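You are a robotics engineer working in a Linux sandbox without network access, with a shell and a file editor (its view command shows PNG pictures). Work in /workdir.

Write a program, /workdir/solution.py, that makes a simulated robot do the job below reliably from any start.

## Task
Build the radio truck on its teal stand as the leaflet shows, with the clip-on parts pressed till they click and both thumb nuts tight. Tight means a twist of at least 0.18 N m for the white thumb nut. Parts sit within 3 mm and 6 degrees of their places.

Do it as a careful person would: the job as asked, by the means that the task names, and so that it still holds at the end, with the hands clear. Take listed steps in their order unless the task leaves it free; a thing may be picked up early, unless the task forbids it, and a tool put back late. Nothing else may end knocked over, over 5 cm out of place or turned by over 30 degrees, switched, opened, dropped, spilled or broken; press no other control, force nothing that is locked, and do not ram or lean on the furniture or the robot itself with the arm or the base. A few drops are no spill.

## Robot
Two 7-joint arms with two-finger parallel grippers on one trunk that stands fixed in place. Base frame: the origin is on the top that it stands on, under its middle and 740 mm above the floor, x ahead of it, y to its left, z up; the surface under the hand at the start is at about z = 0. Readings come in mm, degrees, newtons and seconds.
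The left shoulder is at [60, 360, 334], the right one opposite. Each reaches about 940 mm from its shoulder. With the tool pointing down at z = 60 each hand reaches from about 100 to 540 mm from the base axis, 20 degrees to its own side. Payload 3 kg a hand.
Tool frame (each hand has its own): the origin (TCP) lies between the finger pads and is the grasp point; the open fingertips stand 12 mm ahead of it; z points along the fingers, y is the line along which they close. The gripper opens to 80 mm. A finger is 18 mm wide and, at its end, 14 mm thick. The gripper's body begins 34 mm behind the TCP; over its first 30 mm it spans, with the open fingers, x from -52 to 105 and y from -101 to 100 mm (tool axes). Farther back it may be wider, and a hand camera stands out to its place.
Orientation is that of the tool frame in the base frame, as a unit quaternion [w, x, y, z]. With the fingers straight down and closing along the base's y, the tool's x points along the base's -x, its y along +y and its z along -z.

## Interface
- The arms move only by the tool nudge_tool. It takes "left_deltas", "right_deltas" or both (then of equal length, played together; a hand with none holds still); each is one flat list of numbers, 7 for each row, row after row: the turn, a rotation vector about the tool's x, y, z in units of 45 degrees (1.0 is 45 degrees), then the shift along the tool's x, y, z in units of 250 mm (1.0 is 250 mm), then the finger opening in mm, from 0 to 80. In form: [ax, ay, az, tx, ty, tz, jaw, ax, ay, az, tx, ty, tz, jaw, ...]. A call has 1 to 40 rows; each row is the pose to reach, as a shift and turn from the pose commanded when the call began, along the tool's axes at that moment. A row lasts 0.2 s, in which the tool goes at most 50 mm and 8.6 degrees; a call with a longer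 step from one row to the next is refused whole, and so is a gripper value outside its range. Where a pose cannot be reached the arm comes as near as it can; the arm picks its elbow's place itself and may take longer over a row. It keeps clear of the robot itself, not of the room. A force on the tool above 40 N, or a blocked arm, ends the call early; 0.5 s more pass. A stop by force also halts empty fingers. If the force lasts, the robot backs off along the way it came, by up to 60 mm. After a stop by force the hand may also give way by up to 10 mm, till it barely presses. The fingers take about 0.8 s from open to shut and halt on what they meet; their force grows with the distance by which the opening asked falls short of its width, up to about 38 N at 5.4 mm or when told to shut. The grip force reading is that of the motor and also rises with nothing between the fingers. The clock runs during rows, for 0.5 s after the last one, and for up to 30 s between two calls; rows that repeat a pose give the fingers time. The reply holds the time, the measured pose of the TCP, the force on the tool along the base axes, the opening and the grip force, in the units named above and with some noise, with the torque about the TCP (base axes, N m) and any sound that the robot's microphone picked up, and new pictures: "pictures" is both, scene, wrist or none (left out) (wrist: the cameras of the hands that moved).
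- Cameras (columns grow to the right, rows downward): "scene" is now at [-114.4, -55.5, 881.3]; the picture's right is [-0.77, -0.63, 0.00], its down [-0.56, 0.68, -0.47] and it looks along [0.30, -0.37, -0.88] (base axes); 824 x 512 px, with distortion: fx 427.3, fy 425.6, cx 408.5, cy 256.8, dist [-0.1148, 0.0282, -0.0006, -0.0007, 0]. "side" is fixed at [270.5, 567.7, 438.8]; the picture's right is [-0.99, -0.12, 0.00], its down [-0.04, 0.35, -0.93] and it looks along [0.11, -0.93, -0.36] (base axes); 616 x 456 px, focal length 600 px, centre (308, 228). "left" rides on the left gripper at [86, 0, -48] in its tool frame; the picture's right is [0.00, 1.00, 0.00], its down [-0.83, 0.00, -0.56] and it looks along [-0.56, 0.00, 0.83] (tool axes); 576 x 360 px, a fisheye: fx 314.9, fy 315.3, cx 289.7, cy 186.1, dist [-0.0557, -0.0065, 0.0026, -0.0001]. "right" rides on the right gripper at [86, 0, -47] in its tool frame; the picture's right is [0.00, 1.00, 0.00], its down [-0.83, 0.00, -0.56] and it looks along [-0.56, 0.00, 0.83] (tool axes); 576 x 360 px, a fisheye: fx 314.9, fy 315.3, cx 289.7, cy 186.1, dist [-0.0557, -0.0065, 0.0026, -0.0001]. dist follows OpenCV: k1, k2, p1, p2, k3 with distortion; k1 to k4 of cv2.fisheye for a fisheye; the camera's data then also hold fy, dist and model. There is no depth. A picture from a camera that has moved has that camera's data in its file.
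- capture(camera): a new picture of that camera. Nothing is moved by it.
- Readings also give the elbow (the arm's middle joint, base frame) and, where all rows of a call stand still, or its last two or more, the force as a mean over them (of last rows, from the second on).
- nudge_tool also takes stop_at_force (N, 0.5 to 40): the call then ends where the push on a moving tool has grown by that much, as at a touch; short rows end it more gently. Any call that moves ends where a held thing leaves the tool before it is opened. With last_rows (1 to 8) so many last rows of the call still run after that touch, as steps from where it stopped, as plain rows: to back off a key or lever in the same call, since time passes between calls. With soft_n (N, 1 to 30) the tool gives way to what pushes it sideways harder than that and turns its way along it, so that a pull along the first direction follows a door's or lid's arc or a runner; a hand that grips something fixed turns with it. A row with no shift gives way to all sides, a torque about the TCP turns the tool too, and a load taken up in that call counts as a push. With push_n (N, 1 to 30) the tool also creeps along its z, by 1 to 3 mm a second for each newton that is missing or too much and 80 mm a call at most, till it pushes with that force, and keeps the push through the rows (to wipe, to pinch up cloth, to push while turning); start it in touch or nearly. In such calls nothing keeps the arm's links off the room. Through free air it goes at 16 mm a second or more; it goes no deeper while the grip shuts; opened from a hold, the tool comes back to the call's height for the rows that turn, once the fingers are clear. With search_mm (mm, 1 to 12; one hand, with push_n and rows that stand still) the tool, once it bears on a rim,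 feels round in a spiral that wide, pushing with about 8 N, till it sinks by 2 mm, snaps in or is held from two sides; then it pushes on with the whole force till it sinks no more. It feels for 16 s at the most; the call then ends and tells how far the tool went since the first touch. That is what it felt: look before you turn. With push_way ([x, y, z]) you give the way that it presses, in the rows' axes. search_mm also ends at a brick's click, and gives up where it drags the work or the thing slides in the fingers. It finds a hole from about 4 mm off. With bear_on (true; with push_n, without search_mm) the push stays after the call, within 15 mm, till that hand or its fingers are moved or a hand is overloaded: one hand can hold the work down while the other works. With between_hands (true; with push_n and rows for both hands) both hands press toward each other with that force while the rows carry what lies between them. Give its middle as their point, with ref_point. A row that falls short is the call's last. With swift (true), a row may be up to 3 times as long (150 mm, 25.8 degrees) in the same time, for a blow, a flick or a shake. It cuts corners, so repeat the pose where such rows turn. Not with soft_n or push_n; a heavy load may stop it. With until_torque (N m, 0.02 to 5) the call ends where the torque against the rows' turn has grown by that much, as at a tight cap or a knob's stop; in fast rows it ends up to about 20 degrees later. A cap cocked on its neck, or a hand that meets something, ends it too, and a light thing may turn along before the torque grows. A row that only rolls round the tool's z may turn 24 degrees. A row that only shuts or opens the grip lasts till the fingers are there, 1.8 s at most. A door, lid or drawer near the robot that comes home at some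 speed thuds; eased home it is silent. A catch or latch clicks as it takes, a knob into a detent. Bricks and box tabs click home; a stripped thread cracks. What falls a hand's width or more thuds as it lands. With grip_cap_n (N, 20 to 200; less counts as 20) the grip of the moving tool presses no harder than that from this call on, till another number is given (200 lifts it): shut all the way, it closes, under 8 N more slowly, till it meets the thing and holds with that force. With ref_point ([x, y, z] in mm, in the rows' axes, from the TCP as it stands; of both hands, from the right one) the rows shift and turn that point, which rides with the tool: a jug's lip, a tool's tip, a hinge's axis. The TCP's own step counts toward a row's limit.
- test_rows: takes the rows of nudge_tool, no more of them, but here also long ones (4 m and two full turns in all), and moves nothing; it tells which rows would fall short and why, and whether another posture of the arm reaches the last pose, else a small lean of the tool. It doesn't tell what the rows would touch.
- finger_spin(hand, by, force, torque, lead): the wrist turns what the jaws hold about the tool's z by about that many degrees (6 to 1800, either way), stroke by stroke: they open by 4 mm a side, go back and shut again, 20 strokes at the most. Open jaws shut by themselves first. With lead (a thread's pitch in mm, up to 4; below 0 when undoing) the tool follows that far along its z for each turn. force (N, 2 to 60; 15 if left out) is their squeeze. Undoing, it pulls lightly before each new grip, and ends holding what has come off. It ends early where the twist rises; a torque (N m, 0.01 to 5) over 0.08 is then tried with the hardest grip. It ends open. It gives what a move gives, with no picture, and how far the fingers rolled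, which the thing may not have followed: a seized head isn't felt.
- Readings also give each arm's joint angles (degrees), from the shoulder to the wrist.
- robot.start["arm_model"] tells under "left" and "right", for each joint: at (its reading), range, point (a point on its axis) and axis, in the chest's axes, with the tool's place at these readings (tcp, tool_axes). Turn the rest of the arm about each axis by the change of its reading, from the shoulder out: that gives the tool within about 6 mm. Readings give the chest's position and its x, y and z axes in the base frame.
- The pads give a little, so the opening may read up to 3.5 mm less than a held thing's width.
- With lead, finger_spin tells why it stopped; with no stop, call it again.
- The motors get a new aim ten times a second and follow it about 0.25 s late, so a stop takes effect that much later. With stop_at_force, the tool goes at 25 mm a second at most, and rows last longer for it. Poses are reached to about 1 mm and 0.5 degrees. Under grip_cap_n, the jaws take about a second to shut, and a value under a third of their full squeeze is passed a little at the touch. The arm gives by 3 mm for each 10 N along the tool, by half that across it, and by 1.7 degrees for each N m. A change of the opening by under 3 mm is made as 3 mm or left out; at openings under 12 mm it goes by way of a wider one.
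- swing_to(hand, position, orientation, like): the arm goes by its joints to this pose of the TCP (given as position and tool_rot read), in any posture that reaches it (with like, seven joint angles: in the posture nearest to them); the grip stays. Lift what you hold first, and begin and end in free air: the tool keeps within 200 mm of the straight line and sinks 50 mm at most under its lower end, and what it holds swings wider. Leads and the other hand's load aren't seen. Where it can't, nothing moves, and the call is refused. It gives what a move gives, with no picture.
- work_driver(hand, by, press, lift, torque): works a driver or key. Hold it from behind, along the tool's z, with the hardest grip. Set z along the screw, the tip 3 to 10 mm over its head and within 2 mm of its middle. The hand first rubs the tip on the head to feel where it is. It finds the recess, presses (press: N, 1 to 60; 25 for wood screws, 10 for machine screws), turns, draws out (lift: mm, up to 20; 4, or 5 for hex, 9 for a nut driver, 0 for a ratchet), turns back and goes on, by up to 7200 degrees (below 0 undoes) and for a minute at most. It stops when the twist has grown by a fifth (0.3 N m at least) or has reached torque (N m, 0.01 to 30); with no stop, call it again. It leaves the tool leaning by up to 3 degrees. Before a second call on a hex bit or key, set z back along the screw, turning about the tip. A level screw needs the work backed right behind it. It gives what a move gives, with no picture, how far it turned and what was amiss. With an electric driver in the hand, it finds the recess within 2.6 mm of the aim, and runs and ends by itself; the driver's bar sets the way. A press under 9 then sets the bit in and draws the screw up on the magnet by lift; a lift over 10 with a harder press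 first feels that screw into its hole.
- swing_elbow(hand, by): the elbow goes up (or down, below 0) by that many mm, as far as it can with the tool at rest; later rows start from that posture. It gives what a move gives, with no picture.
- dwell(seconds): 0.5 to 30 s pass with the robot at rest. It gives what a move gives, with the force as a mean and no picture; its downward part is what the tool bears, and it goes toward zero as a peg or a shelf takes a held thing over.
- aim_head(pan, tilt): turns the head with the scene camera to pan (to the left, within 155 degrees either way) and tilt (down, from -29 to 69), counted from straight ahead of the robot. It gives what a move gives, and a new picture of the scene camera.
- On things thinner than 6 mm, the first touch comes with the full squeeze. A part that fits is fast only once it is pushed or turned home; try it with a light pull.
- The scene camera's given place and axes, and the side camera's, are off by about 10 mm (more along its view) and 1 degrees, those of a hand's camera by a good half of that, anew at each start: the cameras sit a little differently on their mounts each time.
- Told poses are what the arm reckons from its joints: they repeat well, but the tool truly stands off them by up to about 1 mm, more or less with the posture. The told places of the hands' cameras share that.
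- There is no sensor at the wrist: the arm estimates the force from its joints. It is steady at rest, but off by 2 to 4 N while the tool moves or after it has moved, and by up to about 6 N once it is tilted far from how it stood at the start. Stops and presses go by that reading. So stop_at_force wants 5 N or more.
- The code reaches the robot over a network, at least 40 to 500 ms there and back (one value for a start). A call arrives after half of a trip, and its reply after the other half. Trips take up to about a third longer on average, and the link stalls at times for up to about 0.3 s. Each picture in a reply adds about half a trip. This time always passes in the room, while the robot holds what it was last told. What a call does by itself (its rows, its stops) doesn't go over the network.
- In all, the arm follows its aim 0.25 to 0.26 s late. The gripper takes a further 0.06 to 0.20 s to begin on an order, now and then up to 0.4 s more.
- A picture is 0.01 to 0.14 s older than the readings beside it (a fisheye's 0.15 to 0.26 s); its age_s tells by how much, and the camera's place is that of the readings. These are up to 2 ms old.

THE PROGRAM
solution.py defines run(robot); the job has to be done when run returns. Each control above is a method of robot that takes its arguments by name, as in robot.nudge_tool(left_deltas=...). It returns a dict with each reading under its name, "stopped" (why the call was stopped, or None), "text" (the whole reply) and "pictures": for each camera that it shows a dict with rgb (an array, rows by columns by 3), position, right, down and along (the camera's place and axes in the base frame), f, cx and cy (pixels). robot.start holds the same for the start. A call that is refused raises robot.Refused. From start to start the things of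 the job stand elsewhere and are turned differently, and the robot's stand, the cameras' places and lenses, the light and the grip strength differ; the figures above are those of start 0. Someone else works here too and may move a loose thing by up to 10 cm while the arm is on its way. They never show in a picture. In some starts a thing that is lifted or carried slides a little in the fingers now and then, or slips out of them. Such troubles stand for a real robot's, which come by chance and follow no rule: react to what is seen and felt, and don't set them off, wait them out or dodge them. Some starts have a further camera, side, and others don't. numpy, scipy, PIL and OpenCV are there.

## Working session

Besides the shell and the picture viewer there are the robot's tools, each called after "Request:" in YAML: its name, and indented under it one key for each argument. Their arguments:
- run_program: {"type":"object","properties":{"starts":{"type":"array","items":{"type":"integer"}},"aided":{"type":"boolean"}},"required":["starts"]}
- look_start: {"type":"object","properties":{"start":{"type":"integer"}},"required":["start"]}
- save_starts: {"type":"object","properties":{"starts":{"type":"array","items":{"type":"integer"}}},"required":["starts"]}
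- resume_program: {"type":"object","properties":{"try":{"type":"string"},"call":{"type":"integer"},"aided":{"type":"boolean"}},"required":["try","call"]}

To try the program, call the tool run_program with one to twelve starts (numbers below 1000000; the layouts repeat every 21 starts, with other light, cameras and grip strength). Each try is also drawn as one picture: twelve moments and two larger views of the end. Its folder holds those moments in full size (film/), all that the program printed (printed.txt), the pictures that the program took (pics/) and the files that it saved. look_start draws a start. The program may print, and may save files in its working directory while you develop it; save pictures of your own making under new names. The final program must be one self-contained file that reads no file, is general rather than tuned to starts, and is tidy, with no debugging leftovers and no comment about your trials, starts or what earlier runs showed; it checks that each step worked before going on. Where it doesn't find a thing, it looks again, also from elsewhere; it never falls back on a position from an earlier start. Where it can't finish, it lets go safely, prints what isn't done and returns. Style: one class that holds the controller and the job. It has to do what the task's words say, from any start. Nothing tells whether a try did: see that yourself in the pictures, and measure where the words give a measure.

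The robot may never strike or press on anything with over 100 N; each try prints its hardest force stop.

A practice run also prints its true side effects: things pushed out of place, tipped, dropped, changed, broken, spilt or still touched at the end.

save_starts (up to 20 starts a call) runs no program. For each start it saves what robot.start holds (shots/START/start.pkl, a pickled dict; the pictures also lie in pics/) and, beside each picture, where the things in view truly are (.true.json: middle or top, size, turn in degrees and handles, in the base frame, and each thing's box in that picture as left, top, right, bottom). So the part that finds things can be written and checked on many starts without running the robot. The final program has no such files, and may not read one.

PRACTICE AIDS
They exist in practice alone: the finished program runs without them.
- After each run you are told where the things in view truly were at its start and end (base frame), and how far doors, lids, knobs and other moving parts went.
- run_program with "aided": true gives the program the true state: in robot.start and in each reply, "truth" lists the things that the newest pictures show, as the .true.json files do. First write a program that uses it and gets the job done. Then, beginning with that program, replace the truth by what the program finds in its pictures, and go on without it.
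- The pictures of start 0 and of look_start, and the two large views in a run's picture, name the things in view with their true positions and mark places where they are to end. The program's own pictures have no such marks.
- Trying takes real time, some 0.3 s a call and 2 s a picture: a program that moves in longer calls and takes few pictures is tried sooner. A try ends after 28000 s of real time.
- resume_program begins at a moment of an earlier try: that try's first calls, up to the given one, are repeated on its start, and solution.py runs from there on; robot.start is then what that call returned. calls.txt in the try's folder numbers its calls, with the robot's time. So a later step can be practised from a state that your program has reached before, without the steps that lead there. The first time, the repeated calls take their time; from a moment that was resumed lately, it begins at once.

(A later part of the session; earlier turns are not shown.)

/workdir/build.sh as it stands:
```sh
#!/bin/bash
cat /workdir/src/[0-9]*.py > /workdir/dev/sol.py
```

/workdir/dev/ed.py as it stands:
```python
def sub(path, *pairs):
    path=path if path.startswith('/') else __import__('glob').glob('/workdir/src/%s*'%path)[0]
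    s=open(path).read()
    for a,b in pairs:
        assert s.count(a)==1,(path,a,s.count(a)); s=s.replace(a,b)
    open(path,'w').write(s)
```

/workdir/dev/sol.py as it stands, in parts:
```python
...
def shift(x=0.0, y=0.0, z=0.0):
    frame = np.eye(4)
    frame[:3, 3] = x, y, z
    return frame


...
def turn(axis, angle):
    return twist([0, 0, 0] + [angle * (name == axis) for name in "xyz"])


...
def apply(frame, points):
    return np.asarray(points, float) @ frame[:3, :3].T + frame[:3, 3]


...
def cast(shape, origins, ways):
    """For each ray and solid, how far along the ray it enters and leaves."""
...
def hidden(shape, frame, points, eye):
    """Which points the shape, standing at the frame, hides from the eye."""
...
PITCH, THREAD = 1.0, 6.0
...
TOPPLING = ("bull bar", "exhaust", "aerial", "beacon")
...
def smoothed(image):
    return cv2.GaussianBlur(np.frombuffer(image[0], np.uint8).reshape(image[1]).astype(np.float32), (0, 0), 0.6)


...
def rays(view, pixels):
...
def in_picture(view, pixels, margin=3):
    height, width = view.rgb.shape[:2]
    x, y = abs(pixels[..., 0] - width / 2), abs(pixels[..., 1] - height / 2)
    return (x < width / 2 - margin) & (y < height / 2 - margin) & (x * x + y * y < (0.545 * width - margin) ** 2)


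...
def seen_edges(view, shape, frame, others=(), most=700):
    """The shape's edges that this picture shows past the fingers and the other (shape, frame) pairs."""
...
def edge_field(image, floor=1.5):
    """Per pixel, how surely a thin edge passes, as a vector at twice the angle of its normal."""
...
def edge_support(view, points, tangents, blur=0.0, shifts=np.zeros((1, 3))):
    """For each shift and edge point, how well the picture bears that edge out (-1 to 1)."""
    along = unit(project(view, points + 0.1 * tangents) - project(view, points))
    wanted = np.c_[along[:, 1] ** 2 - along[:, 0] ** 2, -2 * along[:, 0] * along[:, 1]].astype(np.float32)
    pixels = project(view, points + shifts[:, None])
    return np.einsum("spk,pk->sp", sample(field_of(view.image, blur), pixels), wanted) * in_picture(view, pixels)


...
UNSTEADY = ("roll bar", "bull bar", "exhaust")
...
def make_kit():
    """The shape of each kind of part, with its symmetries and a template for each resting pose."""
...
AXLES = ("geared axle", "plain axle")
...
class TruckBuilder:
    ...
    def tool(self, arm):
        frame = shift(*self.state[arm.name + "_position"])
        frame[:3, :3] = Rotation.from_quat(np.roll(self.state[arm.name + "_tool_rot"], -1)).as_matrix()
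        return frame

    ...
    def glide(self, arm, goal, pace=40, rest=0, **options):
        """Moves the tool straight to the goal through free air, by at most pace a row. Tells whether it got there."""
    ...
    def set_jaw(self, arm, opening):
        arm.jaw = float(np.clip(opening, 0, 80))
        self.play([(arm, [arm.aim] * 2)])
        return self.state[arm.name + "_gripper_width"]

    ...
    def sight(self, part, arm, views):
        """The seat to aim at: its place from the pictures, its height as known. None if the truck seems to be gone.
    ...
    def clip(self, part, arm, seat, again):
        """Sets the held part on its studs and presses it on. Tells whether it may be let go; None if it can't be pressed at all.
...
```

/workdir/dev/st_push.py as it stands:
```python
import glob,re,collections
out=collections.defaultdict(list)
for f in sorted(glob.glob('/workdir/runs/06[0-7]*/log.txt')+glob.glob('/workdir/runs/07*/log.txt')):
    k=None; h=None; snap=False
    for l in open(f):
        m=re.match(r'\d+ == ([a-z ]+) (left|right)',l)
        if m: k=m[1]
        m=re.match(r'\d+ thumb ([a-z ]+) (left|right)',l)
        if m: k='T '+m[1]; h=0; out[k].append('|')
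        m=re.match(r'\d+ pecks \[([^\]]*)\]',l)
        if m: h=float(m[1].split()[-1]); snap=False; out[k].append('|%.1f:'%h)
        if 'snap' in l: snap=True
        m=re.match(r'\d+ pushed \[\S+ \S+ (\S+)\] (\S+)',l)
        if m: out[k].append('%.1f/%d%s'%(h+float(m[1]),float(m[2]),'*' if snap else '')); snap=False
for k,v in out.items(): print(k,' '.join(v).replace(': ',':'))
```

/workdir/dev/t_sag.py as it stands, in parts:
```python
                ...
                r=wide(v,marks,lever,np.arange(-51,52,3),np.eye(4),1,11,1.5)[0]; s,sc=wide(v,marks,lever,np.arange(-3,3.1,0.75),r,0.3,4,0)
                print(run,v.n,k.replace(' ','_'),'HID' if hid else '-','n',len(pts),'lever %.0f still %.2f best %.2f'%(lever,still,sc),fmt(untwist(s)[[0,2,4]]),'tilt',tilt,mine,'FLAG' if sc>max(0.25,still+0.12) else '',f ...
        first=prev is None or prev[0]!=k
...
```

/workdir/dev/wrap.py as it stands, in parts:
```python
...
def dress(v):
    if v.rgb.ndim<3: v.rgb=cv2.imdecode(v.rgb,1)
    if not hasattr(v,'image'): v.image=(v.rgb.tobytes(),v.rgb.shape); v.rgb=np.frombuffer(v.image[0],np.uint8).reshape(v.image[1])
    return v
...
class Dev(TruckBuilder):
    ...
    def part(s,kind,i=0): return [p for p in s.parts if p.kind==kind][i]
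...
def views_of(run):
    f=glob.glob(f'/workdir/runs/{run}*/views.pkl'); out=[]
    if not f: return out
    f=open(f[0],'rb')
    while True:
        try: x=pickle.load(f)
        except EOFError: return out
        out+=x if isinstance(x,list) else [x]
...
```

```bash
cd /workdir; ./py dev/st_push.py | cut -c1-1500; grep -c " thumb " runs/06[5-9]*/log.txt runs/07[0-3]*/log.txt | grep -v ":0"; cat dev/wrap.py
```

```text
motor |1.3:0.0/15* |1.3:0.1/18* |1.7:0.2/21* |1.0:|2.0:0.5/13* |1.4:0.3/23* |0.6:|1.3:0.0/23* |0.3:-0.9/16 -1.8/20* |1.8:0.4/20* |0.9:-0.4/21* |2.1:0.8/22* |1.3:-0.8/18* |1.3:|1.7:0.5/15 0.0/20* |0.9:-0.6/22* |0.8:-2.0/15* |2.8:0.3/18* |1.6:0.2/0 |1.0:|0.3:|1.2:-0.2/18* |0.7:-0.7/18* |0.5:|0.7:-0.5/19* |0.6:|1.2:1.0/12 -0.1/20* |0.8:0.4/7 -0.7/18* |0.8:0.5/13 -0.5/21* |1.8:1.6/11 0.4/18* |1.0:0.8/11 -0.1/20* |1.4:1.2/11 0.1/20* |0.5:-0.0/5 -0.4/14 -1.4/18* |1.2:|1.9:1.8/12 0.7/20* |0.8:0.1/7 -1.4/15* |0.9:0.5/9 -0.7/19* |0.7:|0.8:0.6/8 -0.3/14* |1.0:0.7/9 -0.6/16* |0.8:0.3/8 -0.7/21* |0.6:|0.6:0.4/10 -0.5/20* |1.8:
receiver |0.7:0.5/13 |0.8:0.3/16 |1.2:0.9/19 |1.3:0.0/20* |1.1:-0.0/18* |1.3:-0.0/22* |0.9:0.6/16 -0.2/19* |2.1:0.6/24* |3.2:2.0/22* |0.5:-0.2/25 -0.3/33 |1.1:0.8/17 -0.2/23* |1.2:-0.2/19* |1.2:-0.1/19* |1.2:0.1/20* |2.0:0.8/23* |1.2:-0.2/21* |1.3:1.0/17 -0.2/21* |0.6:-0.6/23* |1.0:0.7/18 -0.4/25* |0.4:-7.4/2 -8.8/7 -8.9/14 |0.1:-1.1/20 -1.4/25 -1.6/32 |1.4:-0.1/23* |1.6:0.4/21* |0.6:-0.9/25* |1.3:0.9/17 -0.3/22* |1.1:0.1/23* |1.1:-0.3/18* |1.2:-0.0/23* |0.7:-0.7/21* |1.0:0.8/8 -0.4/18* |0.3:0.1/11 -1.0/21* |1.5:1.4/11 0.3/21* |1.0:0.9/7 0.8/15 -0.2/20* |1.1:0.9/11 -0.4/22* |1.5:1.4/11 0.3/20* |1.1:0.6/6 0.5/14 -0.5/19* |0.7:0.5/12 -0.7/22* |0.5:0.3/10 -1.0/19* |0.8:0.5/6 0.1/15 -0.6/19* |1.1:0.9/11 -0.1/20* |0.5:0.3/12 -0.7/24* |2.2:0.5/3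 0.3/13 -0.7/18* |1.2:1.0/9 1.0/16 -0.1/20* |0.7:0.4/10 -0.5/20* |0.7:0.5/12 -0.3/22* |1.1:0.8/9 -0.3/21* |1.2:1.2/12 1.1/23 1.1/31 |1.8:-0.9/2*
T receiver | 0.8/14*
bumper |0.9:-0.1/15* |1.4:-0.1/19* |1.6:-0.1/22* |0.7:-1.5/23* |0.6:-1.3/14* |1.5:0.8/25* |1.7:-0.5/20* |1.5:0.2/30* |4.4:2.2/20 |2.1:1.8/26 |2.3:1.1/26* |0.8:-0.4/28* |0.7:-1.4/28* |1.1:-0.7/24* |1.9:0.1/22* |1.7:-0.1/17* |0.8:-0.5/28* |1.4:0.5/23* |0.6:-0.8/25* |1.3:0.3/26* |1.9:-1.0/20* |1.2:-0.4/17* |0.5:-1.0/22* |2.3:0.8/26 -0.3/33 |0.9:-0.5/20 -4.2/19 |-0.0:-2.0/21* |2.0:0.6/24* |1.2:-0.1/26* |0.5:0.0/12 -1.2/24* |1.0:0.7/12 -0.3/26* |1.2:1.1/7 0.8/16 0.0/21* |0.3:0.1/6 -1.3/17* |1.2:1.0/12 0.2/25* |1.6:1.2/12 0.4/25* |0.9:0.1/8 -1.2/16* |0.6:-0.2/11 -2.1/24* |1.5:1.2/12 -0.1/27* |1.1:0.9/9 -0.2/18* |1.1:0.8/14 -0.0/28* |0.7:0.5/13 -0.4/25* |1.3:1.2/11 0.4/19* |0.6:0.1/14 -0.8/26* |0.8:0.6/15 -1.3/27* |1.7:-1.2/6* |0.6:0.2/10 -1.2/21*
bull bar |1.3:0.3/16 |2.4:0.7/17 |1.4:-0.2/17 |1.4:0.3/22* |2.1:1.1/14* |2.6:1.8/20* |2.3:1.5/16* |1.6:0.5/21* |2.0:0.9/20* |2.8:1.9/20* |1.7:0.7/21* |1.6:1.0/20* |0.7:-0.6/18* |3.1:2.0/20* |2.7:3.7/29 |2.2:1.8/16 |2.5:1.3/16* |1.9:1.0/18* |0.5:-0.7/15* |1.8:-0.1/21* |0.3:-0.6/17* |0.8:-0.6/18* |1.1:0.0/21* |1.7:0.8/23* |1.8:0.6/15* |2.8:2.2/18* |0.3:-0.7/21* |0.9:-0.5/14 -1.8/21* |2.1:2.2/25 2.1/33 |2.3:2.2/25 2.2/32 |2.0:1.9/25 1.8/36 |2.3:1.4/23* |6.5:|0.9:0.7/10 0.2/10* |2.4:2.4/5 1.5/13* |1.7:1.7/14 1.3/22 1.2/30 |1.4:1.1/9 1.0/22 1.0/31 |1.5:1.3/10 1.3/23 1.2/32 |0.3:-0.5/8 -1.6/22* |2.7:2.6/10 1.5/19* |3.6:|2.0:2.0/8 1.2/16* |3.4:3.7/12 2.6/21* |3.0:|0.8:-0.1/9 -1.2/18* |2.2:2.1/13 1.2/21* |2.8:3.1/11 2.6/22 2.2/29 |1.8:2.0/10 2.0/22 1.7/33 |1.5:1.9/11 1.8/26 1.7/34 |1.9:2.1/11 1.2/20* |1.5:1.5/12 0.5/17* |1.5:1.7/11 0.6/21* |2.8:2.9/9 1.5/18* |2.1:2.1/12 1.0/21* |2.7:3.1/10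 3.1/20 3.0/29 |2.3:2.8/14 2.8/23 2.8/32 |2.7:3.0/9 2.9/20 2.8/31 |1.3:1.0/10 0.0/25*
roll bar |3.5:3.3/20 |3.6:2.8/25 |-0.1:-0.6/15 |-0.2:-1.5/18* |1.2:-0.2/15* |4.1:4.2/14 |3.0:2.8/19 |2.0:1.0/19* |4.0:3.9/19 |1.6:0.5/17* |2.5:1.8/18 |2.6:2.2/18 |1.8:-1.7/7* |1.2:0.2/15* |0.5:-2.0/15* |0.6:-1.4/15* |0.7:-0.6/16* |0.9:-0.9/15* |0.5:-1.0/21* |2.2:0.2/15 -0.7/23* |0.7:-1.6/14* |2.8:2.5/18 |3.6:2.7/17 |1.3:-0.2/18* |2.0:0.2/12 -1.0/19* |0.5:-1.1/8* |0.9:-1.0/9 -2.3/12* |1.3:-0.7/11 -1.7/16* |1.8:0.3/2 0.1/9 -0.2/15 -1.4/19* |0.2:-0.3/7 -0.6/15 -1.5/21* |1.1:0.7/8 -0.6/15* |2.2:2.2/11 2.0/21 1.6/28 |1.6:-0.0/3 -0.3/12 -1.4/13* |0.7:-0.5/5 -0.7/14 -1.6/16* |1.3:1.2/10 0.3/19 -0.6/23 -1.6/27 |2.1:2.1/9 2.0/17 1.9/22 1.1/27 |2.2:2.2/6 2.0/14 1.8/18 0.2/21 |1.1:0.9/10 -0.9/14 -1.8/21* |0.2:-0.8/4 -1.1/13 -2.0/14* |1.4:-0.2/4 -0.6/12 -1.8/15* |0.7:0.4/11 -0.7/19* |2.1:2.1/11 2.0/19 1.8/27 |0.3:-0.1/7 -1.3/13* |0.9:0.4/6 -1.6/11 -2.6/13*
T roll bar | -0.2/13 -0.2/21 | -0.4/16* | -0.2/22* | -8.3/1 -11.7/1 -14.9/0 | -8.7/0 -11.9/0 -15.1/0 | 0.3/7 -0.8/16* | 0.1/6 -0.4/12 -1.1/18* | 0.3/9 -1.0/17* | 1.0/10 0.3/21*
seat |2.2:0.6/14* |2.5:1.4/19* |1.4:0.5/19* |1.8:1.7/19 |2.8:2.0/14 |3.2:2.9/14 |1.9:1.1/14 0.8/21* |1.6:0.4/3* |1.5:0.3/20* |2.4:1.3/22* |0.8:0.5/24 0.4/32 |6.1:4.3/20 |2.6:-2.3/11 -3.3/15 -3.3/23 |2.2:1.0/16* |1.3:0.0/17* |2.0:1.7/19 |1.9:1.5/17 0.6/22* |1.4:0.1/23* |1.5:0.6/3* |1.2:0.2/21* |1.1:-0.0/23* |1.1:0.0/-6* |1.4:-0.2/20* |1.0:-0.4/19* |1.8:0.4/20* |1.4:1.3/10 0.2/21* |1.6:1.4/9 0.6/20* |1.8:1.6/9 0.4/18* |3.2:3.2/10 3.0/18 1.9/23* |2.1:1.9/10 0.9/19* |1.9:1.7/11 0.6/20* |3.9:3.9/7 3.8/16 2.5/22* |0.3:-1.0/6 -1.5/16 -2.2/22* |1.6:1.2/11 0.1/19* |0.7:-0.3/-1* |1.1:0.8/8 -0.3/19* |0.4:-3.2/0 |0.8:-2.5/0 |0.9:-2.9/1 |0.9:0.6/10 -0.7/21* |2.1:1.0/17* |1.1:0.9/9 -0.3/18*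 |1.4:1.2/11 -0.0/20*
exhaust |1.1:0.1/18* |1.7:0.5/13* |2.4:1.0/15* |0.3:-1.3/18* |2.5:2.6/20* |1.6:0.4/16* |0.7:-0.5/15* |2.2:1.2/16* |1.8:1.4/14 0.4/15* |0.6:-0.7/20* |2.0:0.6/17* |1.5:0.3/14* |1.8:0.5/17* |1.0:-0.4/15* |1.3:-0.1/13* |0.9:-0.4/15* |1.6:0.5/12* |1.4:0.2/12* |1.3:0.2/13* |1.0:0.9/10 -0.2/15* |1.3:1.1/7 -0.1/13* |1.3:1.2/4 0.9/13 0.1/15* |0.6:-0.2/7 -1.2/17* |1.3:1.2/8 0.1/13* |1.5:1.4/6 -0.2/11* |0.9:0.7/9 -0.3/17* |1.0:0.9/7 -0.1/14* |2.4:2.4/8 1.5/15* |0.8:0.7/12 -0.3/18* |0.5:0.3/9 -0.9/15* |0.1:-0.3/5 -0.7/12 -1.8/17* |1.9:1.8/11 0.8/20* |1.7:1.6/9 0.3/14* |1.5:1.4/5 1.0/13 -0.1/16*
aerial |0.4:0.0/12 |0.4:-0.6/13 |0.9:-0.6/19* |1.9:0.3/15* |2.3:2.0/14 |1.6:0.2/16* |2.7:1.0/11 1.4/16* |2.1:0.8/17* |1.7:0.4/16* |1.1:-0.4/15* |1.8:0.5/14* |2.1:1.9/17 |1.9:1.3/15 0.6/18 0.1/23 |2.1:1.7/12 |0.7:0.4/13 0.4/17 0.4/21 |0.4:0.0/12 0.0/16 -0.1/20 |1.8:1.6/12 0.2/14* |1.3:-0.1/15* |1.0:-0.5/13* |0.9:-1.1/17* |0.0:-1.5/19* |1.6:0.8/15 -0.5/17* |-0.0:-4.9/7 -10.1/2 -13.6/0 |-0.1:-8.1/0 -11.1/-1 -14.6/-1 |-0.3:-9.0/0 -12.3/0 -14.5/0 |0.3:-1.5/15* |0.7:-0.7/15* |0.9:0.7/9 -0.9/17* |0.8:0.5/8 -0.8/14* |1.9:0.8/6 -0.5/16* |1.5:1.4/5 1.0/12 -0.2/15* |1.0:0.8/8 -0.4/16* |1.0:0.8/5 -0.4/13* |0.8:0.6/8 -0.3/17* |1.3:1.1/8 -0.0/17* |1.9:1.5/10 0.5/16* |0.6:0.4/8 -0.7/18* |1.2:1.1/8 0.0/16* |0.9:0.8/11 -0.4/19* |1.3:1.2/8 0.5/15 -0.3/18* |1.0:0.9/9 -0.1/18* |1.2:1.0/11 -0.2/20*
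T aerial | 1.1/10 -0.1/13*
cab |1.1:-0.1/22* |0.6:-1.5/14* |1.1:0.7/18 |1.6:0.1/22* |1.3:-0.1/24* |1.4:0.1/15 -0.1/18 -0.4/26* |1.5:-0.0/18* |0.9:0.5/23 -0.2/28* |1.5:1.1/20 0.2/27* |1.0:0.5/20 -0.3/27* |1.4:1.2/15 -0.0/19* |0.5:-1.2/21* |0.1:-0.5/18 -0.7/25 -1.5/31* |0.3:-0.8/17* |0.4:-0.8/23* |0.4:-0.4/18 -0.5/24 -1.5/30* |0.1:-0.9/17 -2.2/26* |-0.1:-1.4/21* |0.2:-0.6/7 -1.8/19* |0.9:-0.5/3 -0.8/16 -1.9/22* |0.5:-0.0/8 -0.1/18 -1.0/24* |0.5:-0.5/7 -0.7/16 -0.8/22 -1.6/29* |0.8:0.5/10 -0.4/20* |0.6:0.1/10 -0.7/20* |0.7:-0.2/6 -0.3/15 -0.4/21 -1.3/27* |0.4:-0.8/7 -1.0/17 -1.7/24* |1.4:1.2/10 0.9/21 0.0/26* |1.2:0.6/8 -0.8/19* |0.8:-0.1/9 -0.3/20 -1.1/28* |0.8:0.0/9 -0.3/19 -1.2/25* |0.3:-0.1/7 -0.2/15 -0.4/21 -1.3/27* |0.3:-0.2/11 -0.3/21 -1.3/26* |0.9:0.6/8 -0.2/18 -1.0/25*
beacon |2.5:2.4/11 |2.2:1.3/14* |1.6:1.2/13 |1.9:0.3/15* |2.0:0.2/19* |0.5:-1.1/15* |1.7:0.5/20* |1.7:0.1/17* |1.7:1.3/17 |1.6:0.5/20* |1.6:1.2/17 |1.8:0.1/17* |3.4:2.4/15* |2.8:1.6/14* |1.9:0.7/20* |1.8:0.6/16* |1.5:0.0/17* |1.4:-0.2/17* |1.2:-0.2/18* |1.1:-0.1/19* |2.4:1.0/17* |1.8:0.4/18* |2.0:1.7/16 |1.9:1.6/17 0.9/22* |2.5:2.3/15 |2.4:2.1/15 |2.4:2.1/14 |2.2:2.1/15 |2.2:2.0/14 |2.2:2.0/14 |2.2:1.0/14* |1.2:-0.1/20* |1.1:-0.4/17* |1.2:0.9/18 -0.1/25* |1.4:0.4/17* |0.8:-0.4/19* |0.9:-0.2/21* |0.9:-0.8/20* |0.8:-0.6/21* |1.7:1.0/17 0.1/22* |2.2:1.4/18 0.8/22* |2.0:-1.0/14* |2.0:-1.0/16* |1.6:0.3/22* |1.6:0.2/17* |0.8:0.6/11 -0.8/19* |1.1:0.9/7 -0.3/14* |0.3:0.0/9 -1.2/18* |0.6:0.4/10 -0.6/17* |0.7:0.5/8 -0.7/18* |1.6:1.4/10 -0.0/19* |3.7:|1.4:1.0/8 -0.4/22* |0.9:0.6/10 -0.7/19* |1.3:1.2/9 0.2/17* |0.9:0.6/11 -0.4/19* |1.4:1.1/9 -0.1/16* |1.0:0.8/8 0.6/15 -0.2/18* |1.2:1.1/7 0.7/14 -0.2/18* |1.8:1.5/11 0.4/23* |1.4:1.2/10 0.1/20* |1.6:1.5/11 0.7/22* |1.7:1.5/8 0.4/16* |0.9:0.3/4 0.1/15 -1.0/20* |0.7:0.4/7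 0.2/15 -1.1/19* |1.1:0.9/10 -0.1/19* |1.5:1.2/8 -0.1/16* |1.3:1.1/11 -0.0/20* |1.2:1.2/8 -0.1/15* |1.4:1.3/9 0.2/17* |1.7:1.4/9 0.2/17* |1.8:1.7/11 0.7/20* |1.8:1.7/13 0.4/19* |1.1:0.9/12 -0.3/21* |1.2:0.8/9 -0.1/17*
T motor | 0.0/27* | 0.2/28* | -0.2/25* | -0.3/25* | 0.2/25* | -0.3/3* | -0.4/23* | -0.1/2* | -0.2/13* | 0.3/11 -0.7/22* | 0.1/14* | -0.2/13*
T seat | 1.8/17 1.7/22 1.5/27 | -3.1/3 | -3.7/13 -11.1/2 -11.3/8 | -4.0/13 -11.4/3 -11.7/10
T bumper | 1.8/25* | -3.8/13 -4.1/22 | -3.5/14 -3.7/22 | -4.2/12 -4.4/18
runs/066_start27/log.txt:1
runs/066_start33/log.txt:3
runs/066_start35/log.txt:1
runs/067_start54/log.txt:1
runs/067_start56/log.txt:3
runs/070_start57/log.txt:1
runs/070_start60/log.txt:4
runs/070_start77/log.txt:1
runs/071_start79/log.txt:1
runs/072_start105/log.txt:1
runs/072_start107/log.txt:2
runs/072_start108/log.txt:1
runs/072_start119/log.txt:1
runs/073_start114/log.txt:1
runs/073_start117/log.txt:1
"development wrapper: logs calls and pictures"
from sol import *
import pickle,time,traceback,copy,glob
np.set_printoptions(suppress=True,precision=2,linewidth=200)
def strip(v):
    return Record(**{k:x for k,x in vars(v).items() if k not in('smooth','fields','image')})
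def dress(v):
    if v.rgb.ndim<3: v.rgb=cv2.imdecode(v.rgb,1)
    if not hasattr(v,'image'): v.image=(v.rgb.tobytes(),v.rgb.shape); v.rgb=np.frombuffer(v.image[0],np.uint8).reshape(v.image[1])
    return v
def fmt(x):
    if isinstance(x,(float,np.floating)): return '%.2f'%x
    if isinstance(x,(tuple,list,np.ndarray)): return '['+' '.join(('%.1f'%y if len(x)>2 else fmt(y)) if isinstance(y,(float,np.floating)) else fmt(y) for y in x)+']'
    return str(x)
class Counting:
    def __init__(s,robot,b): s.__dict__.update(robot=robot,b=b)
    def __getattr__(s,name):
        x=getattr(s.robot,name)
        if name in('Refused','reply') or not callable(x): return x
        def f(**k):
            r=x(**k); s.b.n+=1; return r
        return f
class Dev(TruckBuilder):
    quiet=(); loud=False; pecks=[]
    def __init__(s,robot):
        s.t0=time.time(); s.n=0; s.trace=[]; s.truth=[]; s.views=[]
        if 'left' not in robot.start.get('pictures',{}) or 'right' not in robot.start['pictures']: robot.start['pictures']=pickle.load(open('/workdir/shots/0/start.pkl','rb'))['pictures']
        super().__init__(Counting(robot,s))
    def note(s,*a):
        if a[0]=='pecks': a=(a[0],s.pecks,*a[1:]); s.pecks=[]
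        if a[0] not in s.quiet: s.log(s.n,*map(fmt,a))
    def peck(s,*a):
        h=super().peck(*a); s.pecks=s.pecks+[h]; return h
    def log(s,*a):
        if s.loud: print(*a)
        else:
            with open('log.txt','a') as f: print(*a,file=f)
    def call(s,control,**k):
        try: r=super().call(control,**k)
        except InterruptedError:
            s.log(s.n,'  SLIP',(s.state['stopped'] or '')[:50],[l for l in s.state['text'].splitlines() if l.startswith('heard')]); raise
        if r['stopped']=='refused': s.log(s.n,'  refused',control,k.get('hand')); return r
        s.trace.append(control[0] if k.get('pictures','none')=='none' else 'P')
        if r.get('truth'): s.truth=r['truth']
        if r['stopped']: s.log(s.n,'  stopped',control[:5],r['stopped'][:95].replace('stopped in row','row').replace('the force on the tool changed by as much as was asked','touch').split(';')[0],*[fmt(s.force(a)) for a in s.arms if a.name+'_deltas' in k or k.get('hand')==a.name])
        for l in r['text'].splitlines():
            if l.startswith('heard'): s.log(s.n,'  ',l)
        return r
    def arrived(s,arm,goal):
        ok=super().arrived(arm,goal)
        if not ok and not s.state['stopped']: s.note('  short',arm.name,s.tool(arm)[:3,3],s.tool(arm)[:3,3]-goal[:3,3],apart(s.tool(arm),goal)[1],s.joints(arm).round().astype(int).tolist(),[l[l.find('('):][:90] for l in s.state['text'].splitlines() if 'short' in l or 'reach' in l][:1])
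        return ok
    def set_room(s,*a): s.room=a; super().set_room(*a)
    def look(s,arm):
        v=super().look(arm); v.hand=arm.name; v.n=s.n; w=strip(v); w.truth=s.truth; w.rgb=cv2.imencode('.png',np.ascontiguousarray(v.rgb))[1]
        w.things=[(p.kind,p.frame.copy() if p.state!='held' else s.tool([a for a in s.arms if a.load is p][0])@inv(p.grip),p.state) for p in s.parts+[s.stand] if p.state!='lost']
        with open('views.pkl','ab') as f: pickle.dump(w,f)
        return v
    def save(s):
        parts=[{k:(x if k!='views' else [v.n for v in x]) for k,x in vars(p).items() if k not in('shape','carrier')} for p in s.parts]
        arms=[dict(offset=a.offset,top=a.top,slant=a.slant,jaw=a.jaw,correction=a.correction,aim=a.aim,camera=a.camera,load=[i for i,p in enumerate(s.parts) if p is a.load]) for a in s.arms]
        pickle.dump(dict(n=s.n,parts=parts,arms=arms,stand=s.stand.frame,room=s.room,extra=getattr(s,'extra',None),parents=getattr(s,'parents',[]),failures=[(a.name,g) for a,g in s.failures],first=[v.n for v in s.first_views],places=[([k for k in s.kit if s.kit[k] is h][0],f) for h,f in s.first_places],phantoms=s.phantoms,missed=s.missed,joints=[s.joints(a) for a in s.arms]),open('state%d.pkl'%s.n,'wb'))
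    def load(s,run,n):
        d=pickle.load(open(glob.glob(f'/workdir/runs/{run}*/state{n}.pkl')[0],'rb')); s.n=d['n']; s.set_stand(d['stand']); s.set_room(*(d['room'] if len(d['room'])==3 else (d['room'][0],[(c[:,0].min(),c[:,1].min(),c[:,1].max()) for c in d['room'][2].corners.reshape(-1,8,3)],d['room'][1]))); s.extra=d['extra']; s.parents=d.get('parents',[])+[(run,n)]; s.saved=d
        pool={v.n:v for r,m in s.parents for v in views_of(r) if v.n<=m}; get=lambda v:dress(v) if not isinstance(v,int) else get(pool[v])
        for v in pool.values(): v.frame=v.told@d['arms'][v.hand=='right']['correction']; v.blockers[0]=(s.screens,np.eye(4)); v.offset=getattr(v,'offset',np.zeros(3))
        s.failures=[(s.arms[a=='right'],g) for a,g in d.get('failures',[])]
        s.first_views=[get(v) for v in d.get('first',[])]; s.first_places=[(s.kit[k],f) for k,f in d.get('places',[])]; s.phantoms=d.get('phantoms',[]); s.missed=d.get('missed',[])
        for p,(kind,carrier,place) in zip(d['parts'],STEPS):
            q=Record(**{'tries':0,'vouched':False,'home':p['state']=='fitted','frame':None,**p}); q.shape=s.kit[kind]; q.carrier=next(x for x in s.parts+[s.stand] if x.kind==carrier); q.seat=shift(*place); q.step=len(s.parts); q.views=[get(v) for v in p.get('views',[])]; s.parts.append(q)
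        for a,x in zip(s.arms,d['arms']):
            vars(a).update(x); a.load=s.parts[x['load'][0]] if x['load'] else None
    def advance(s,p):
        s.note('--',p.kind,p.tries,'%.0fs'%(time.time()-s.t0)); return super().advance(p)
    def attempt(s,*a):
        s.save(); return super().attempt(*a)
    def report(s):
        import resource; print('calls',s.n,'%.0f s'%(time.time()-s.t0),'cpu %.0f'%time.process_time(),'MB',resource.getrusage(0).ru_maxrss//1000)
    def part(s,kind,i=0): return [p for p in s.parts if p.kind==kind][i]
    def force(s,arm): return np.array(s.state[arm.name+'_contact_force'],float)
def views_of(run):
    f=glob.glob(f'/workdir/runs/{run}*/views.pkl'); out=[]
    if not f: return out
    f=open(f[0],'rb')
    while True:
        try: x=pickle.load(f)
        except EOFError: return out
        out+=x if isinstance(x,list) else [x]
def runner(body,cls=Dev):
    def run(robot):
        b=cls(robot)
        try: body(b)
        except Exception: print(traceback.format_exc()[-900:])
        b.report()
    return run
```

```bash
cd /workdir/dev; cat > e1.py <<'E'
from ed import sub
sub('75_',
("""        return part.home or (sunk and part.kind not in TOPPLING)
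""","""        return part.home or (sunk and part.kind not in TOPPLING and (again or part.kind not in UNSTEADY))
"""),
("""        for torque in (0.25, 0.25, 0.25, 0.25, 0.2):
            reply = self.call""","""        for torque in (0.25, 0.25, 0.25, 0.25, 0.2):
            if turns or norm(part.grip[:2, 3]) > 1.5:
                self.set_jaw(arm, max(arm.jaw, part.width + 8))
                centre = apply(seat, [0, 0, part.grip[2, 3] + max(0, rise - turns * PITCH)])
                self.glide(arm, shift(*centre - arm.aim[:3, 3]) @ arm.aim, rest=2)
            reply = self.call"""),
("""            centre = apply(seat, part.grip[:3, 3]) + [0, 0, max(0, rise - turns * PITCH)]
            self.glide(arm, shift(*centre - arm.aim[:3, 3]) @ arm.aim, rest=2)
        self.set_jaw(arm, part.width + 14)""","""        self.set_jaw(arm, part.width + 14)"""))
sub('45_',
("""    \"\"\"The tool frames, in the part's frame, at which the hand can hold it, with their widths, costs and bearings.\"\"\"
""","""    \"\"\"The tool frames, in the part's frame, at which the hand can hold it, with their widths, costs and bearings.

    A nut is best held on its axis, and an axle with its far wheel in the camera's sight.\"\"\"
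"""),
("""                holds.append((frame, width, cost + abs(side) / 25 + (depth - 4) ** 2 / 70, bearing, hand))
""","""                extra = abs(side) / (4 if kind == "nut" else 25) + 3 * (kind in AXLES and inv(frame)[0, 3] < -15)
                holds.append((frame, width, cost + extra + (depth - 4) ** 2 / 70, bearing, hand))
"""))
E
../py e1.py; cd ..; ./build.sh; cat > dev/t_sag2.py <<'E'
from wrap import *
import sys
SH=make_kit()
def droop(view,shape,grip,others):
    out=[]
    for angle in range(-48,49,6):
        frame=view.tool@turn('y',angle)@inv(grip)
        pts,tan=seen_edges(view,shape,frame,others,300)
        if len(pts)<10: out.append((0,len(pts))); continue
        moves=np.mgrid[-4:4.1:1,:1,-4:4.1:1].reshape(3,-1).T@view.tool[:3,:3].T
        best=0
        for a in (-2,0,2):
            F=view.tool@turn('y',a)@inv(view.tool)
            best=max(best,edge_support(view,apply(F,pts),tan@F[:3,:3].T,1.5,moves).sum(1).max()/(len(pts)+30))
        out.append((best,len(pts)))
    return np.array(out)
for run in sys.argv[1:]:
    prev=None
    for v in views_of(run):
        h=[(k,T) for k,T,st in v.things if st=='held']
        if not h: prev=None; continue
        k,T=h[0]; sh=SH[k]
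        if k not in AXLES+('chassis','body'): continue
        n=0 if prev is None or prev[0]!=k else prev[1]+1
        prev=(k,n)
        if n>1: continue
        dress(v); v.blockers=v.blockers[:3]
        truck=[(SH[a],F) for a,F,st in v.things if st=='fitted']
        lever=np.cross(v.tool[:3,1],apply(T,sh.centre)-v.tool[:3,3])[2]
        o=droop(v,sh,inv(T)@v.tool,truck)
        print(run,v.n,n,k.replace(' ','_'),'lever %.0f'%lever,'n',int(o[8,1]),'best',o[:,0].argmax()*6-48,'|',' '.join('%2d'%(100*x) for x in o[:,0]),flush=True)
E
cd dev; time ../py t_sag2.py 073_start109 071_start80 070_start59 073_start112 | cut -c1-200 | head -80
```

```text
073_start109 304 0 chassis lever 1 n 157 best 0 |  6  6  7  6  8 10 12 13 16 14  2  4  3  3  2  1  0
073_start109 378 0 chassis lever -51 n 87 best 0 |  1  1  1  1  3  3  5 10 12  7  6  5  3  1  1  2  0
073_start109 382 1 chassis lever -51 n 86 best 0 |  1  1  2  1  4  4  7 15 16 11  7  5  3  0  1  2  0
073_start109 485 0 geared_axle lever -47 n 41 best -12 |  0  0  5  5  7  7  9  7  6  5  5  5  5  4  5  5  4
073_start109 490 1 geared_axle lever -46 n 43 best -12 |  0  2  5  5  7  6  7  5  6  5  5  3  5  3  4  4  2
071_start80 212 0 chassis lever -20 n 64 best 0 |  5  4  3  4  5  5  7  0 11  6  7  5  2  0  0  7  2
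071_start80 216 1 chassis lever -20 n 66 best 12 |  1  1  1  2  2  2  4  1  4  8 14 12  8  2  0  1  1
071_start80 243 0 chassis lever 20 n 137 best 0 |  4  4  5  5  7  7  8 11 13 10  6  4  2  3  0  0  0
071_start80 249 1 chassis lever 20 n 137 best 6 |  4  4  4  4  5  5  6  9 15 17 10  5  4  2  0  1  0
071_start80 355 0 geared_axle lever 43 n 141 best -6 |  2  1  3  4  4  6  7  7  5  4  0  0  0  0  0  0  2
071_start80 359 1 geared_axle lever 43 n 140 best -6 |  3  3  2  4  4  7  6  7  5  4  0  0  0  0  0  0  6
071_start80 382 0 plain_axle lever 43 n 123 best -6 |  4  6  7  7  5  5  9  9  7  4  0  0  0  0  0  0  2
071_start80 387 1 plain_axle lever 43 n 126 best -6 |  3  4  4  4  4  4  6  6  5  5  0  0  0  0  0  0  5
071_start80 523 0 body lever -18 n 140 best 0 |  4  6  6 11 11 11 14 19 22 14  8  3  2  2  0  1  2
071_start80 527 1 body lever -18 n 139 best 0 |  4  5  7 12 11 12 17 21 26 16  8  5  3  2  0  2  2
070_start59 209 0 chassis lever -21 n 84 best 0 |  5  4  5  5  5  6 12 11 16 14 12  9  2  0 13  4  4
070_start59 213 1 chassis lever -21 n 87 best 12 |  1  0  1  2  2  3  5  4  8 15 20 12  5  0  2  3  5
070_start59 318 0 geared_axle lever 43 n 131 best -6 |  3  3  4  5  6  7  8 11  6  5  0  0  0  0  0  0  2
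070_start59 323 1 geared_axle lever 43 n 131 best -6 |  4  5  5  5  6  8 10 13  8  6  0  0  0  0  0  0  6
070_start59 346 0 plain_axle lever 43 n 132 best -12 |  0  1  1  2  5  7 12  8  6  0  0  0  0  0  0  0  2
070_start59 351 1 plain_axle lever 43 n 129 best -12 |  0  1  1  3  4  5 11  6  6  0  0  0  0  0  0  0  5
070_start59 458 0 body lever -18 n 121 best 0 |  1  1  2  3  4 12 16 25 30 20 10  5  3  0  4  0  2
070_start59 462 1 body lever -18 n 121 best 0 |  1  2  2  3  5 11 15 24 29 19  8  4  2  0  3  1  3
073_start112 94 0 plain_axle lever 43 n 143 best -12 |  5  6  8  8  7  6  9  8  6  5  4  0  0  0  0  0  0
073_start112 98 1 plain_axle lever 43 n 143 best 48 |  3  6  7  5  3  4  7  7  7  5  4  0  0  0  0  0 10
073_start112 204 0 chassis lever 1 n 215 best 0 |  5  4  4  2  6  8 21 30 33 29 21 11  9  8  5  6 11
073_start112 209 1 chassis lever 1 n 214 best 0 |  6  5  3  1  5  8 19 25 27 24 16 11  5  4  2  3  7
073_start112 233 0 chassis lever -19 n 92 best 0 |  2  2  2  2  2  3  4  8 10  9  7  6  8  2  0  0  1
073_start112 238 1 chassis lever -19 n 95 best 0 |  1  1  1  2  2  3  4  6  9  8  6  4  4  2  0  1  1
073_start112 348 0 geared_axle lever -42 n 65 best 30 |  0  0  4  6  8  9  8  7  8  9  8  9 10 11 10 10 10
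073_start112 354 1 geared_axle lever -42 n 65 best 36 |  0  0  3  5  8  9  9 10  9  8  7  9  8  9 10  9  8
073_start112 380 0 plain_axle lever 43 n 147 best -24 |  2  5  8 10 12  7  7  8  7  6  4  0  0  0  0  0  0
073_start112 384 1 plain_axle lever 43 n 146 best 48 |  1  3  5  7  8  6  8  7  7  4  3  0  0  0  0  0 11
073_start112 508 0 body lever -18 n 154 best 0 |  3  2  4 10 13 13 18 25 33 20 12  6  3  4  0  5  3
073_start112 512 1 body lever -18 n 154 best 0 |  5  3  5  9 13 14 20 26 34 21 12  5  3  4  0  3  2
073_start112 578 0 body lever 17 n 128 best 0 |  0  0  0  0  0  2  5 16 25 14 10  0  0  2  2  2  0
073_start112 583 1 body lever 17 n 132 best 0 |  1  1  1  1  1  2  5 14 26 16  7  0  0  8  5  3  0
real	0m5.879s
user	0m5.235s
sys	0m0.557s
```

```bash
cd /workdir; grep -n "again or part.kind\|norm(part.grip\[:2, 3\])\|extra = abs(side)" src/*.py | cut -c1-170; cat dev/show5.py; cd dev; ../py show5.py 071_start80:355 070_start59:346 073_start112:94 073_start109:485
```

```text
src/45_grip.py:73:                extra = abs(side) / (4 if kind == "nut" else 25) + 3 * (kind in AXLES and inv(frame)[0, 3] < -15)
src/75_seat.py:100:        return part.home or (sunk and part.kind not in TOPPLING and (again or part.kind not in UNSTEADY))
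src/75_seat.py:180:            if turns or norm(part.grip[:2, 3]) > 1.5:
"show5.py RUN:n ... : first held view and view n, half size"
import sys,cv2,numpy as np,os
from wrap import *
from sv import sheet
ims=[]
for a in sys.argv[1:]:
    run,n=a.split(':'); vs=views_of(run); i=min(range(len(vs)),key=lambda i:abs(vs[i].n-int(n)))
    for v in vs[i-1:i+1]:
        dress(v); im=cv2.resize(np.clip(255*(v.rgb[...,::-1]/np.percentile(v.rgb,99))**0.7,0,255).astype(np.uint8),(400,250),interpolation=cv2.INTER_AREA)
        cv2.putText(im,run[-3:]+':'+str(v.n),(3,14),0,0.5,(0,255,255),1); ims.append(im)
sheet(ims,4,'/workdir/m1.png')
```

```bash
cd /workdir/dev; ../py show5.py 071_start80:359 070_start59:351 073_start112:98 073_start109:490 073_start112:384 070_start59:323
```

```text
(no output)
```

View /workdir/m1.png

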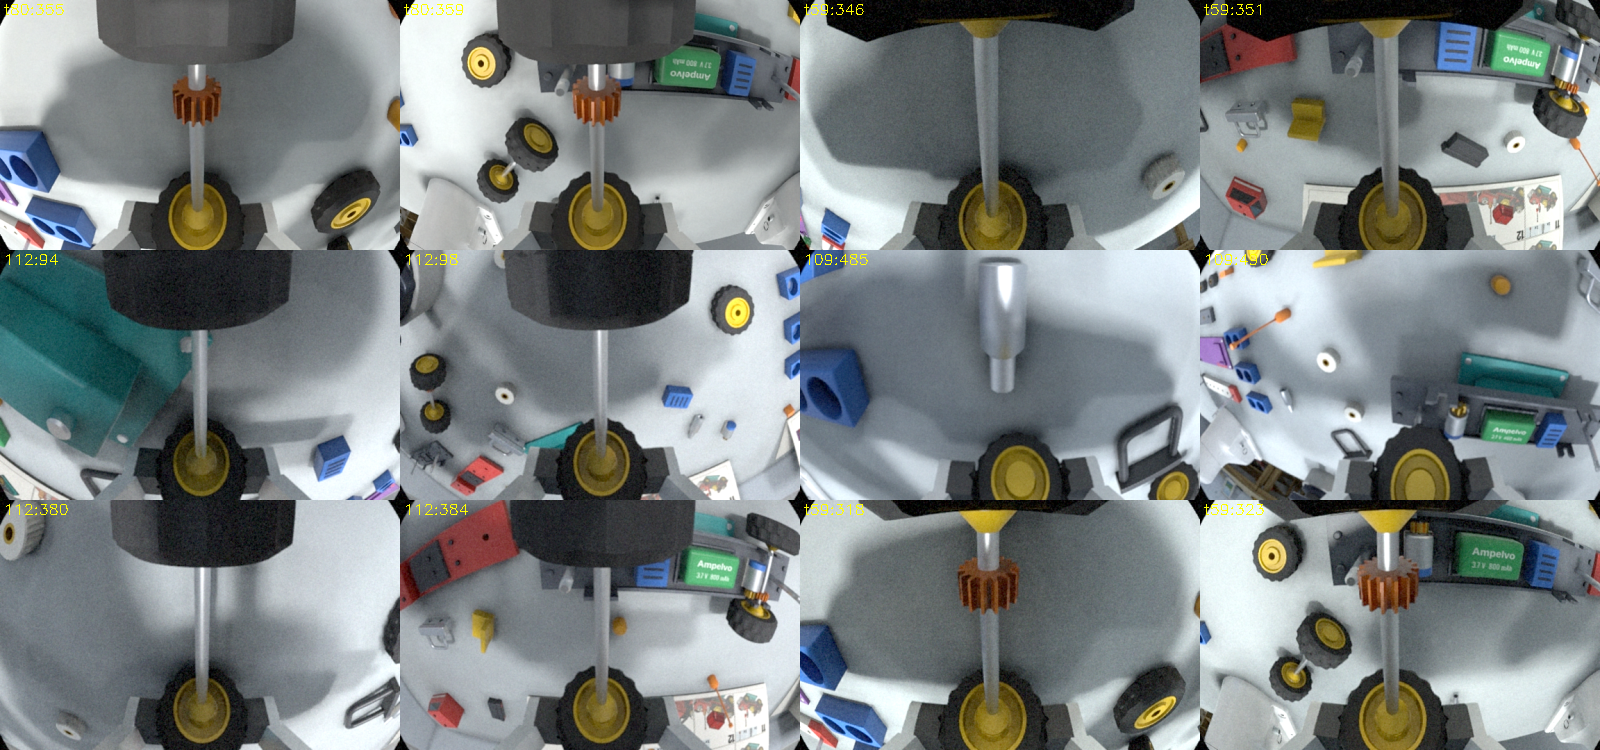

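```bash
cd /workdir/dev; cat > t_sag3.py <<'E'
from wrap import *
import sys,os
SH=make_kit()
def likeness(before,after,shape,grip,k):
    fields=[edge_field(cv2.resize(smoothed(v.image),None,fx=1/k,fy=1/k,interpolation=cv2.INTER_AREA)) for v in (before,after)]
    cells=np.argwhere(norm(fields[0],axis=2)>0.6); pixels=cells[:,::-1]*k+(k-1)/2
    frame,eye=before.tool@inv(grip),before.frame[:3,3]
    ways=rays(before,pixels); enter,leave=cast(shape,apply(inv(frame),eye),ways@frame[:3,:3])
    depth=np.where((enter<leave+4)&(leave>0),enter,np.inf).min(1); ok=np.isfinite(depth)&in_picture(before,pixels,8)
    pts=eye+depth[ok,None]*ways[ok]; cells=cells[ok]
    ok=~np.any([hidden(*b,pts,eye) for b in before.blockers],0)
    far=ok&(norm(apply(inv(before.tool),pts)[:,[0,2]],axis=1)>25)
    out=[]
    for m in (ok,far):
        c=cells[m]
        if len(c)<5: out+=[0,0]; continue
        out+=[max((fields[0][c[:,0],c[:,1]]*fields[1][c[:,0]+i,c[:,1]+j]).sum()/(fields[0][c[:,0],c[:,1]]**2).sum() for i in (-1,0,1) for j in (0,)),len(c)]
    return out
runs=sys.argv[1:] or [os.path.basename(os.path.dirname(f)) for f in sorted(glob.glob('/workdir/runs/0[67]*/views.pkl'))]
for run in runs:
    prev=None
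    try: vs=views_of(run)
    except Exception as e: continue
    for v in vs:
        h=[(k,T) for k,T,st in getattr(v,'things',[]) if st=='held']
        if not h: prev=None; continue
        k,T=h[0]; sh=SH[k]
        if k not in AXLES+('chassis','body'): continue
        if prev is None or prev[0]!=k: prev=[k,v,inv(T)@v.tool,0]; continue
        prev[3]+=1
        if prev[3]>1: continue
        a=dress(prev[1]); dress(v); a.blockers=a.blockers[:3]
        lever=np.cross(v.tool[:3,1],apply(T,sh.centre)-v.tool[:3,3])[2]
        tilt=[t['tilt'] for t in v.truth if k in t['name']][:1]; mine=round(np.degrees(np.arccos(np.clip(T[2,2],-1,1))))
        print(run,v.n,k.replace(' ','_'),'lever %.0f'%lever,'%.2f %d %.2f %d'%tuple(likeness(a,v,sh,prev[2],3)),'tilt',tilt,mine,flush=True)
E
time ../py t_sag3.py > /tmp/sag3.txt 2>&1; wc -l /tmp/sag3.txt; sort -k8,8n /tmp/sag3.txt | cut -c1-120 | head -50; awk '{print $8}' /tmp/sag3.txt | sort -n | awk '{a[NR]=$1} END{for(i=1;i<=10;i++) printf "%s ", a[int(NR*i/10)]}'
```

```text
234 /tmp/sag3.txt
073_start109 490 geared_axle lever -46 0.59 264 0.00 0 tilt [35] 15
064_start0 579 plain_axle lever 43 0.18 838 0.05 607 tilt [12] 1
067_start45 398 geared_axle lever 43 0.22 1699 0.05 1212 tilt [127] 180
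070_start59 213 chassis lever -21 0.05 1343 0.05 1280 tilt [12] 0
071_start80 249 chassis lever 20 0.15 936 0.07 786 tilt [4] 0
066_start35 172 chassis lever -0 0.10 604 0.08 582 tilt [1] 0
071_start80 216 chassis lever -20 0.13 1173 0.13 1157 tilt [13] 0
066_start35 423 plain_axle lever 43 0.28 1088 0.16 793 tilt [4] 0
070_start73 361 geared_axle lever -43 0.50 664 0.16 80 tilt [2] 15
060_start4 830 body lever 21 0.18 1281 0.17 1209 tilt [4] 0
072_start105 126 plain_axle lever 43 0.34 860 0.17 494 tilt [13] 0
070_start58 440 chassis lever 20 0.22 972 0.21 958 tilt [0] 0
072_start110 211 chassis lever -0 0.33 702 0.24 466 tilt [0] 0
067_start42 459 chassis lever -1 0.33 666 0.26 410 tilt [0] 0
073_start111 407 plain_axle lever 43 0.39 1274 0.26 862 tilt [0] 0
066_start27 266 chassis lever -2 0.24 1413 0.27 1054 tilt [0] 0
066_start27 557 plain_axle lever 43 0.36 1021 0.27 728 tilt [0] 0
073_start112 384 plain_axle lever 43 0.39 1177 0.27 852 tilt [0] 0
066_start27 529 geared_axle lever 44 0.34 892 0.28 613 tilt [13] 0
073_start117 292 chassis lever 21 0.29 1166 0.28 1153 tilt [0] 0
060_start5 187 chassis lever 0 0.42 574 0.29 377 tilt [0] 0
064_start10 473 geared_axle lever -42 0.53 642 0.29 93 tilt [3] 15
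067_start48 626 plain_axle lever 43 0.40 1062 0.29 752 tilt [1] 0
070_start60 233 chassis lever 20 0.33 1329 0.31 1198 tilt [0] 0
064_start0 256 chassis lever 1 0.32 1676 0.32 1507 tilt [0] 0
066_start35 260 chassis lever 20 0.33 1306 0.32 1277 tilt [0] 0
067_start42 355 chassis lever -22 0.31 1303 0.32 1201 tilt [6] 0
064_start2 96 plain_axle lever 43 0.52 844 0.33 431 tilt [75] 0
066_start32 286 geared_axle lever 43 0.46 954 0.33 625 tilt [13] 0
071_start94 404 plain_axle lever 43 0.40 1412 0.33 890 tilt [0] 0
072_start113 363 geared_axle lever 43 0.51 920 0.33 577 tilt [0] 0
060_start5 340 plain_axle lever 43 0.43 965 0.34 602 tilt [14] 0
066_start32 96 plain_axle lever 43 0.43 1227 0.35 730 tilt [0] 0
066_start29 324 geared_axle lever 43 0.50 1064 0.36 749 tilt [0] 0
071_start79 327 chassis lever 20 0.38 944 0.36 903 tilt [0] 0
064_start3 451 plain_axle lever 43 0.47 1173 0.37 824 tilt [1] 0
070_start59 351 plain_axle lever 43 0.41 1529 0.37 1055 tilt [0] 180
070_start60 343 geared_axle lever 48 0.52 1168 0.37 683 tilt [13] 0
070_start73 394 plain_axle lever 43 0.46 1196 0.37 762 tilt [1] 0
070_start77 310 geared_axle lever 42 0.49 1019 0.37 678 tilt [0] 0
071_start61 227 chassis lever -20 0.35 1670 0.37 1566 tilt [1] 0
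073_start114 411 geared_axle lever 43 0.46 1261 0.37 940 tilt [136] 0
060_start7 356 plain_axle lever 43 0.42 2071 0.38 1682 tilt [0] 0
067_start42 125 plain_axle lever 43 0.50 970 0.38 612 tilt [13] 0
072_start107 437 plain_axle lever 43 0.43 1246 0.38 804 tilt [78] 0
060_start7 325 geared_axle lever -42 0.53 580 0.39 46 tilt [1] 165
064_start3 420 geared_axle lever 43 0.53 1030 0.39 665 tilt [0] 0
066_start35 395 geared_axle lever 43 0.47 951 0.39 755 tilt [1] 0
067_start45 429 plain_axle lever 43 0.51 1149 0.39 810 tilt [0] 0
070_start57 630 plain_axle lever 43 0.47 1157 0.39 752 tilt [0] 0
0.29 0.39 0.45 0.50 0.58 0.65 0.70 0.77 0.85 1.03 
real	0m12.212s
user	0m9.250s
sys	0m2.639s
```

```bash
cd /workdir/dev; ../py show5.py 064_start0:579 067_start45:398 071_start80:249 066_start35:172 066_start35:423 060_start4:830 072_start105:126 070_start58:440 072_start110:211 073_start111:407; for a in 064_start0:579 067_start45:398 071_start80:249 066_start35:172 066_start35:423 060_start4:830 072_start105:126 070_start58:440; do n=${a#*:}; echo $a $(awk -v n=$n '$1==n && /SLID/' ../runs/${a%:*}/log.txt); done
```

```text
064_start0:579
067_start45:398
071_start80:249
066_start35:172
066_start35:423
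060_start4:830
072_start105:126
070_start58:440
```

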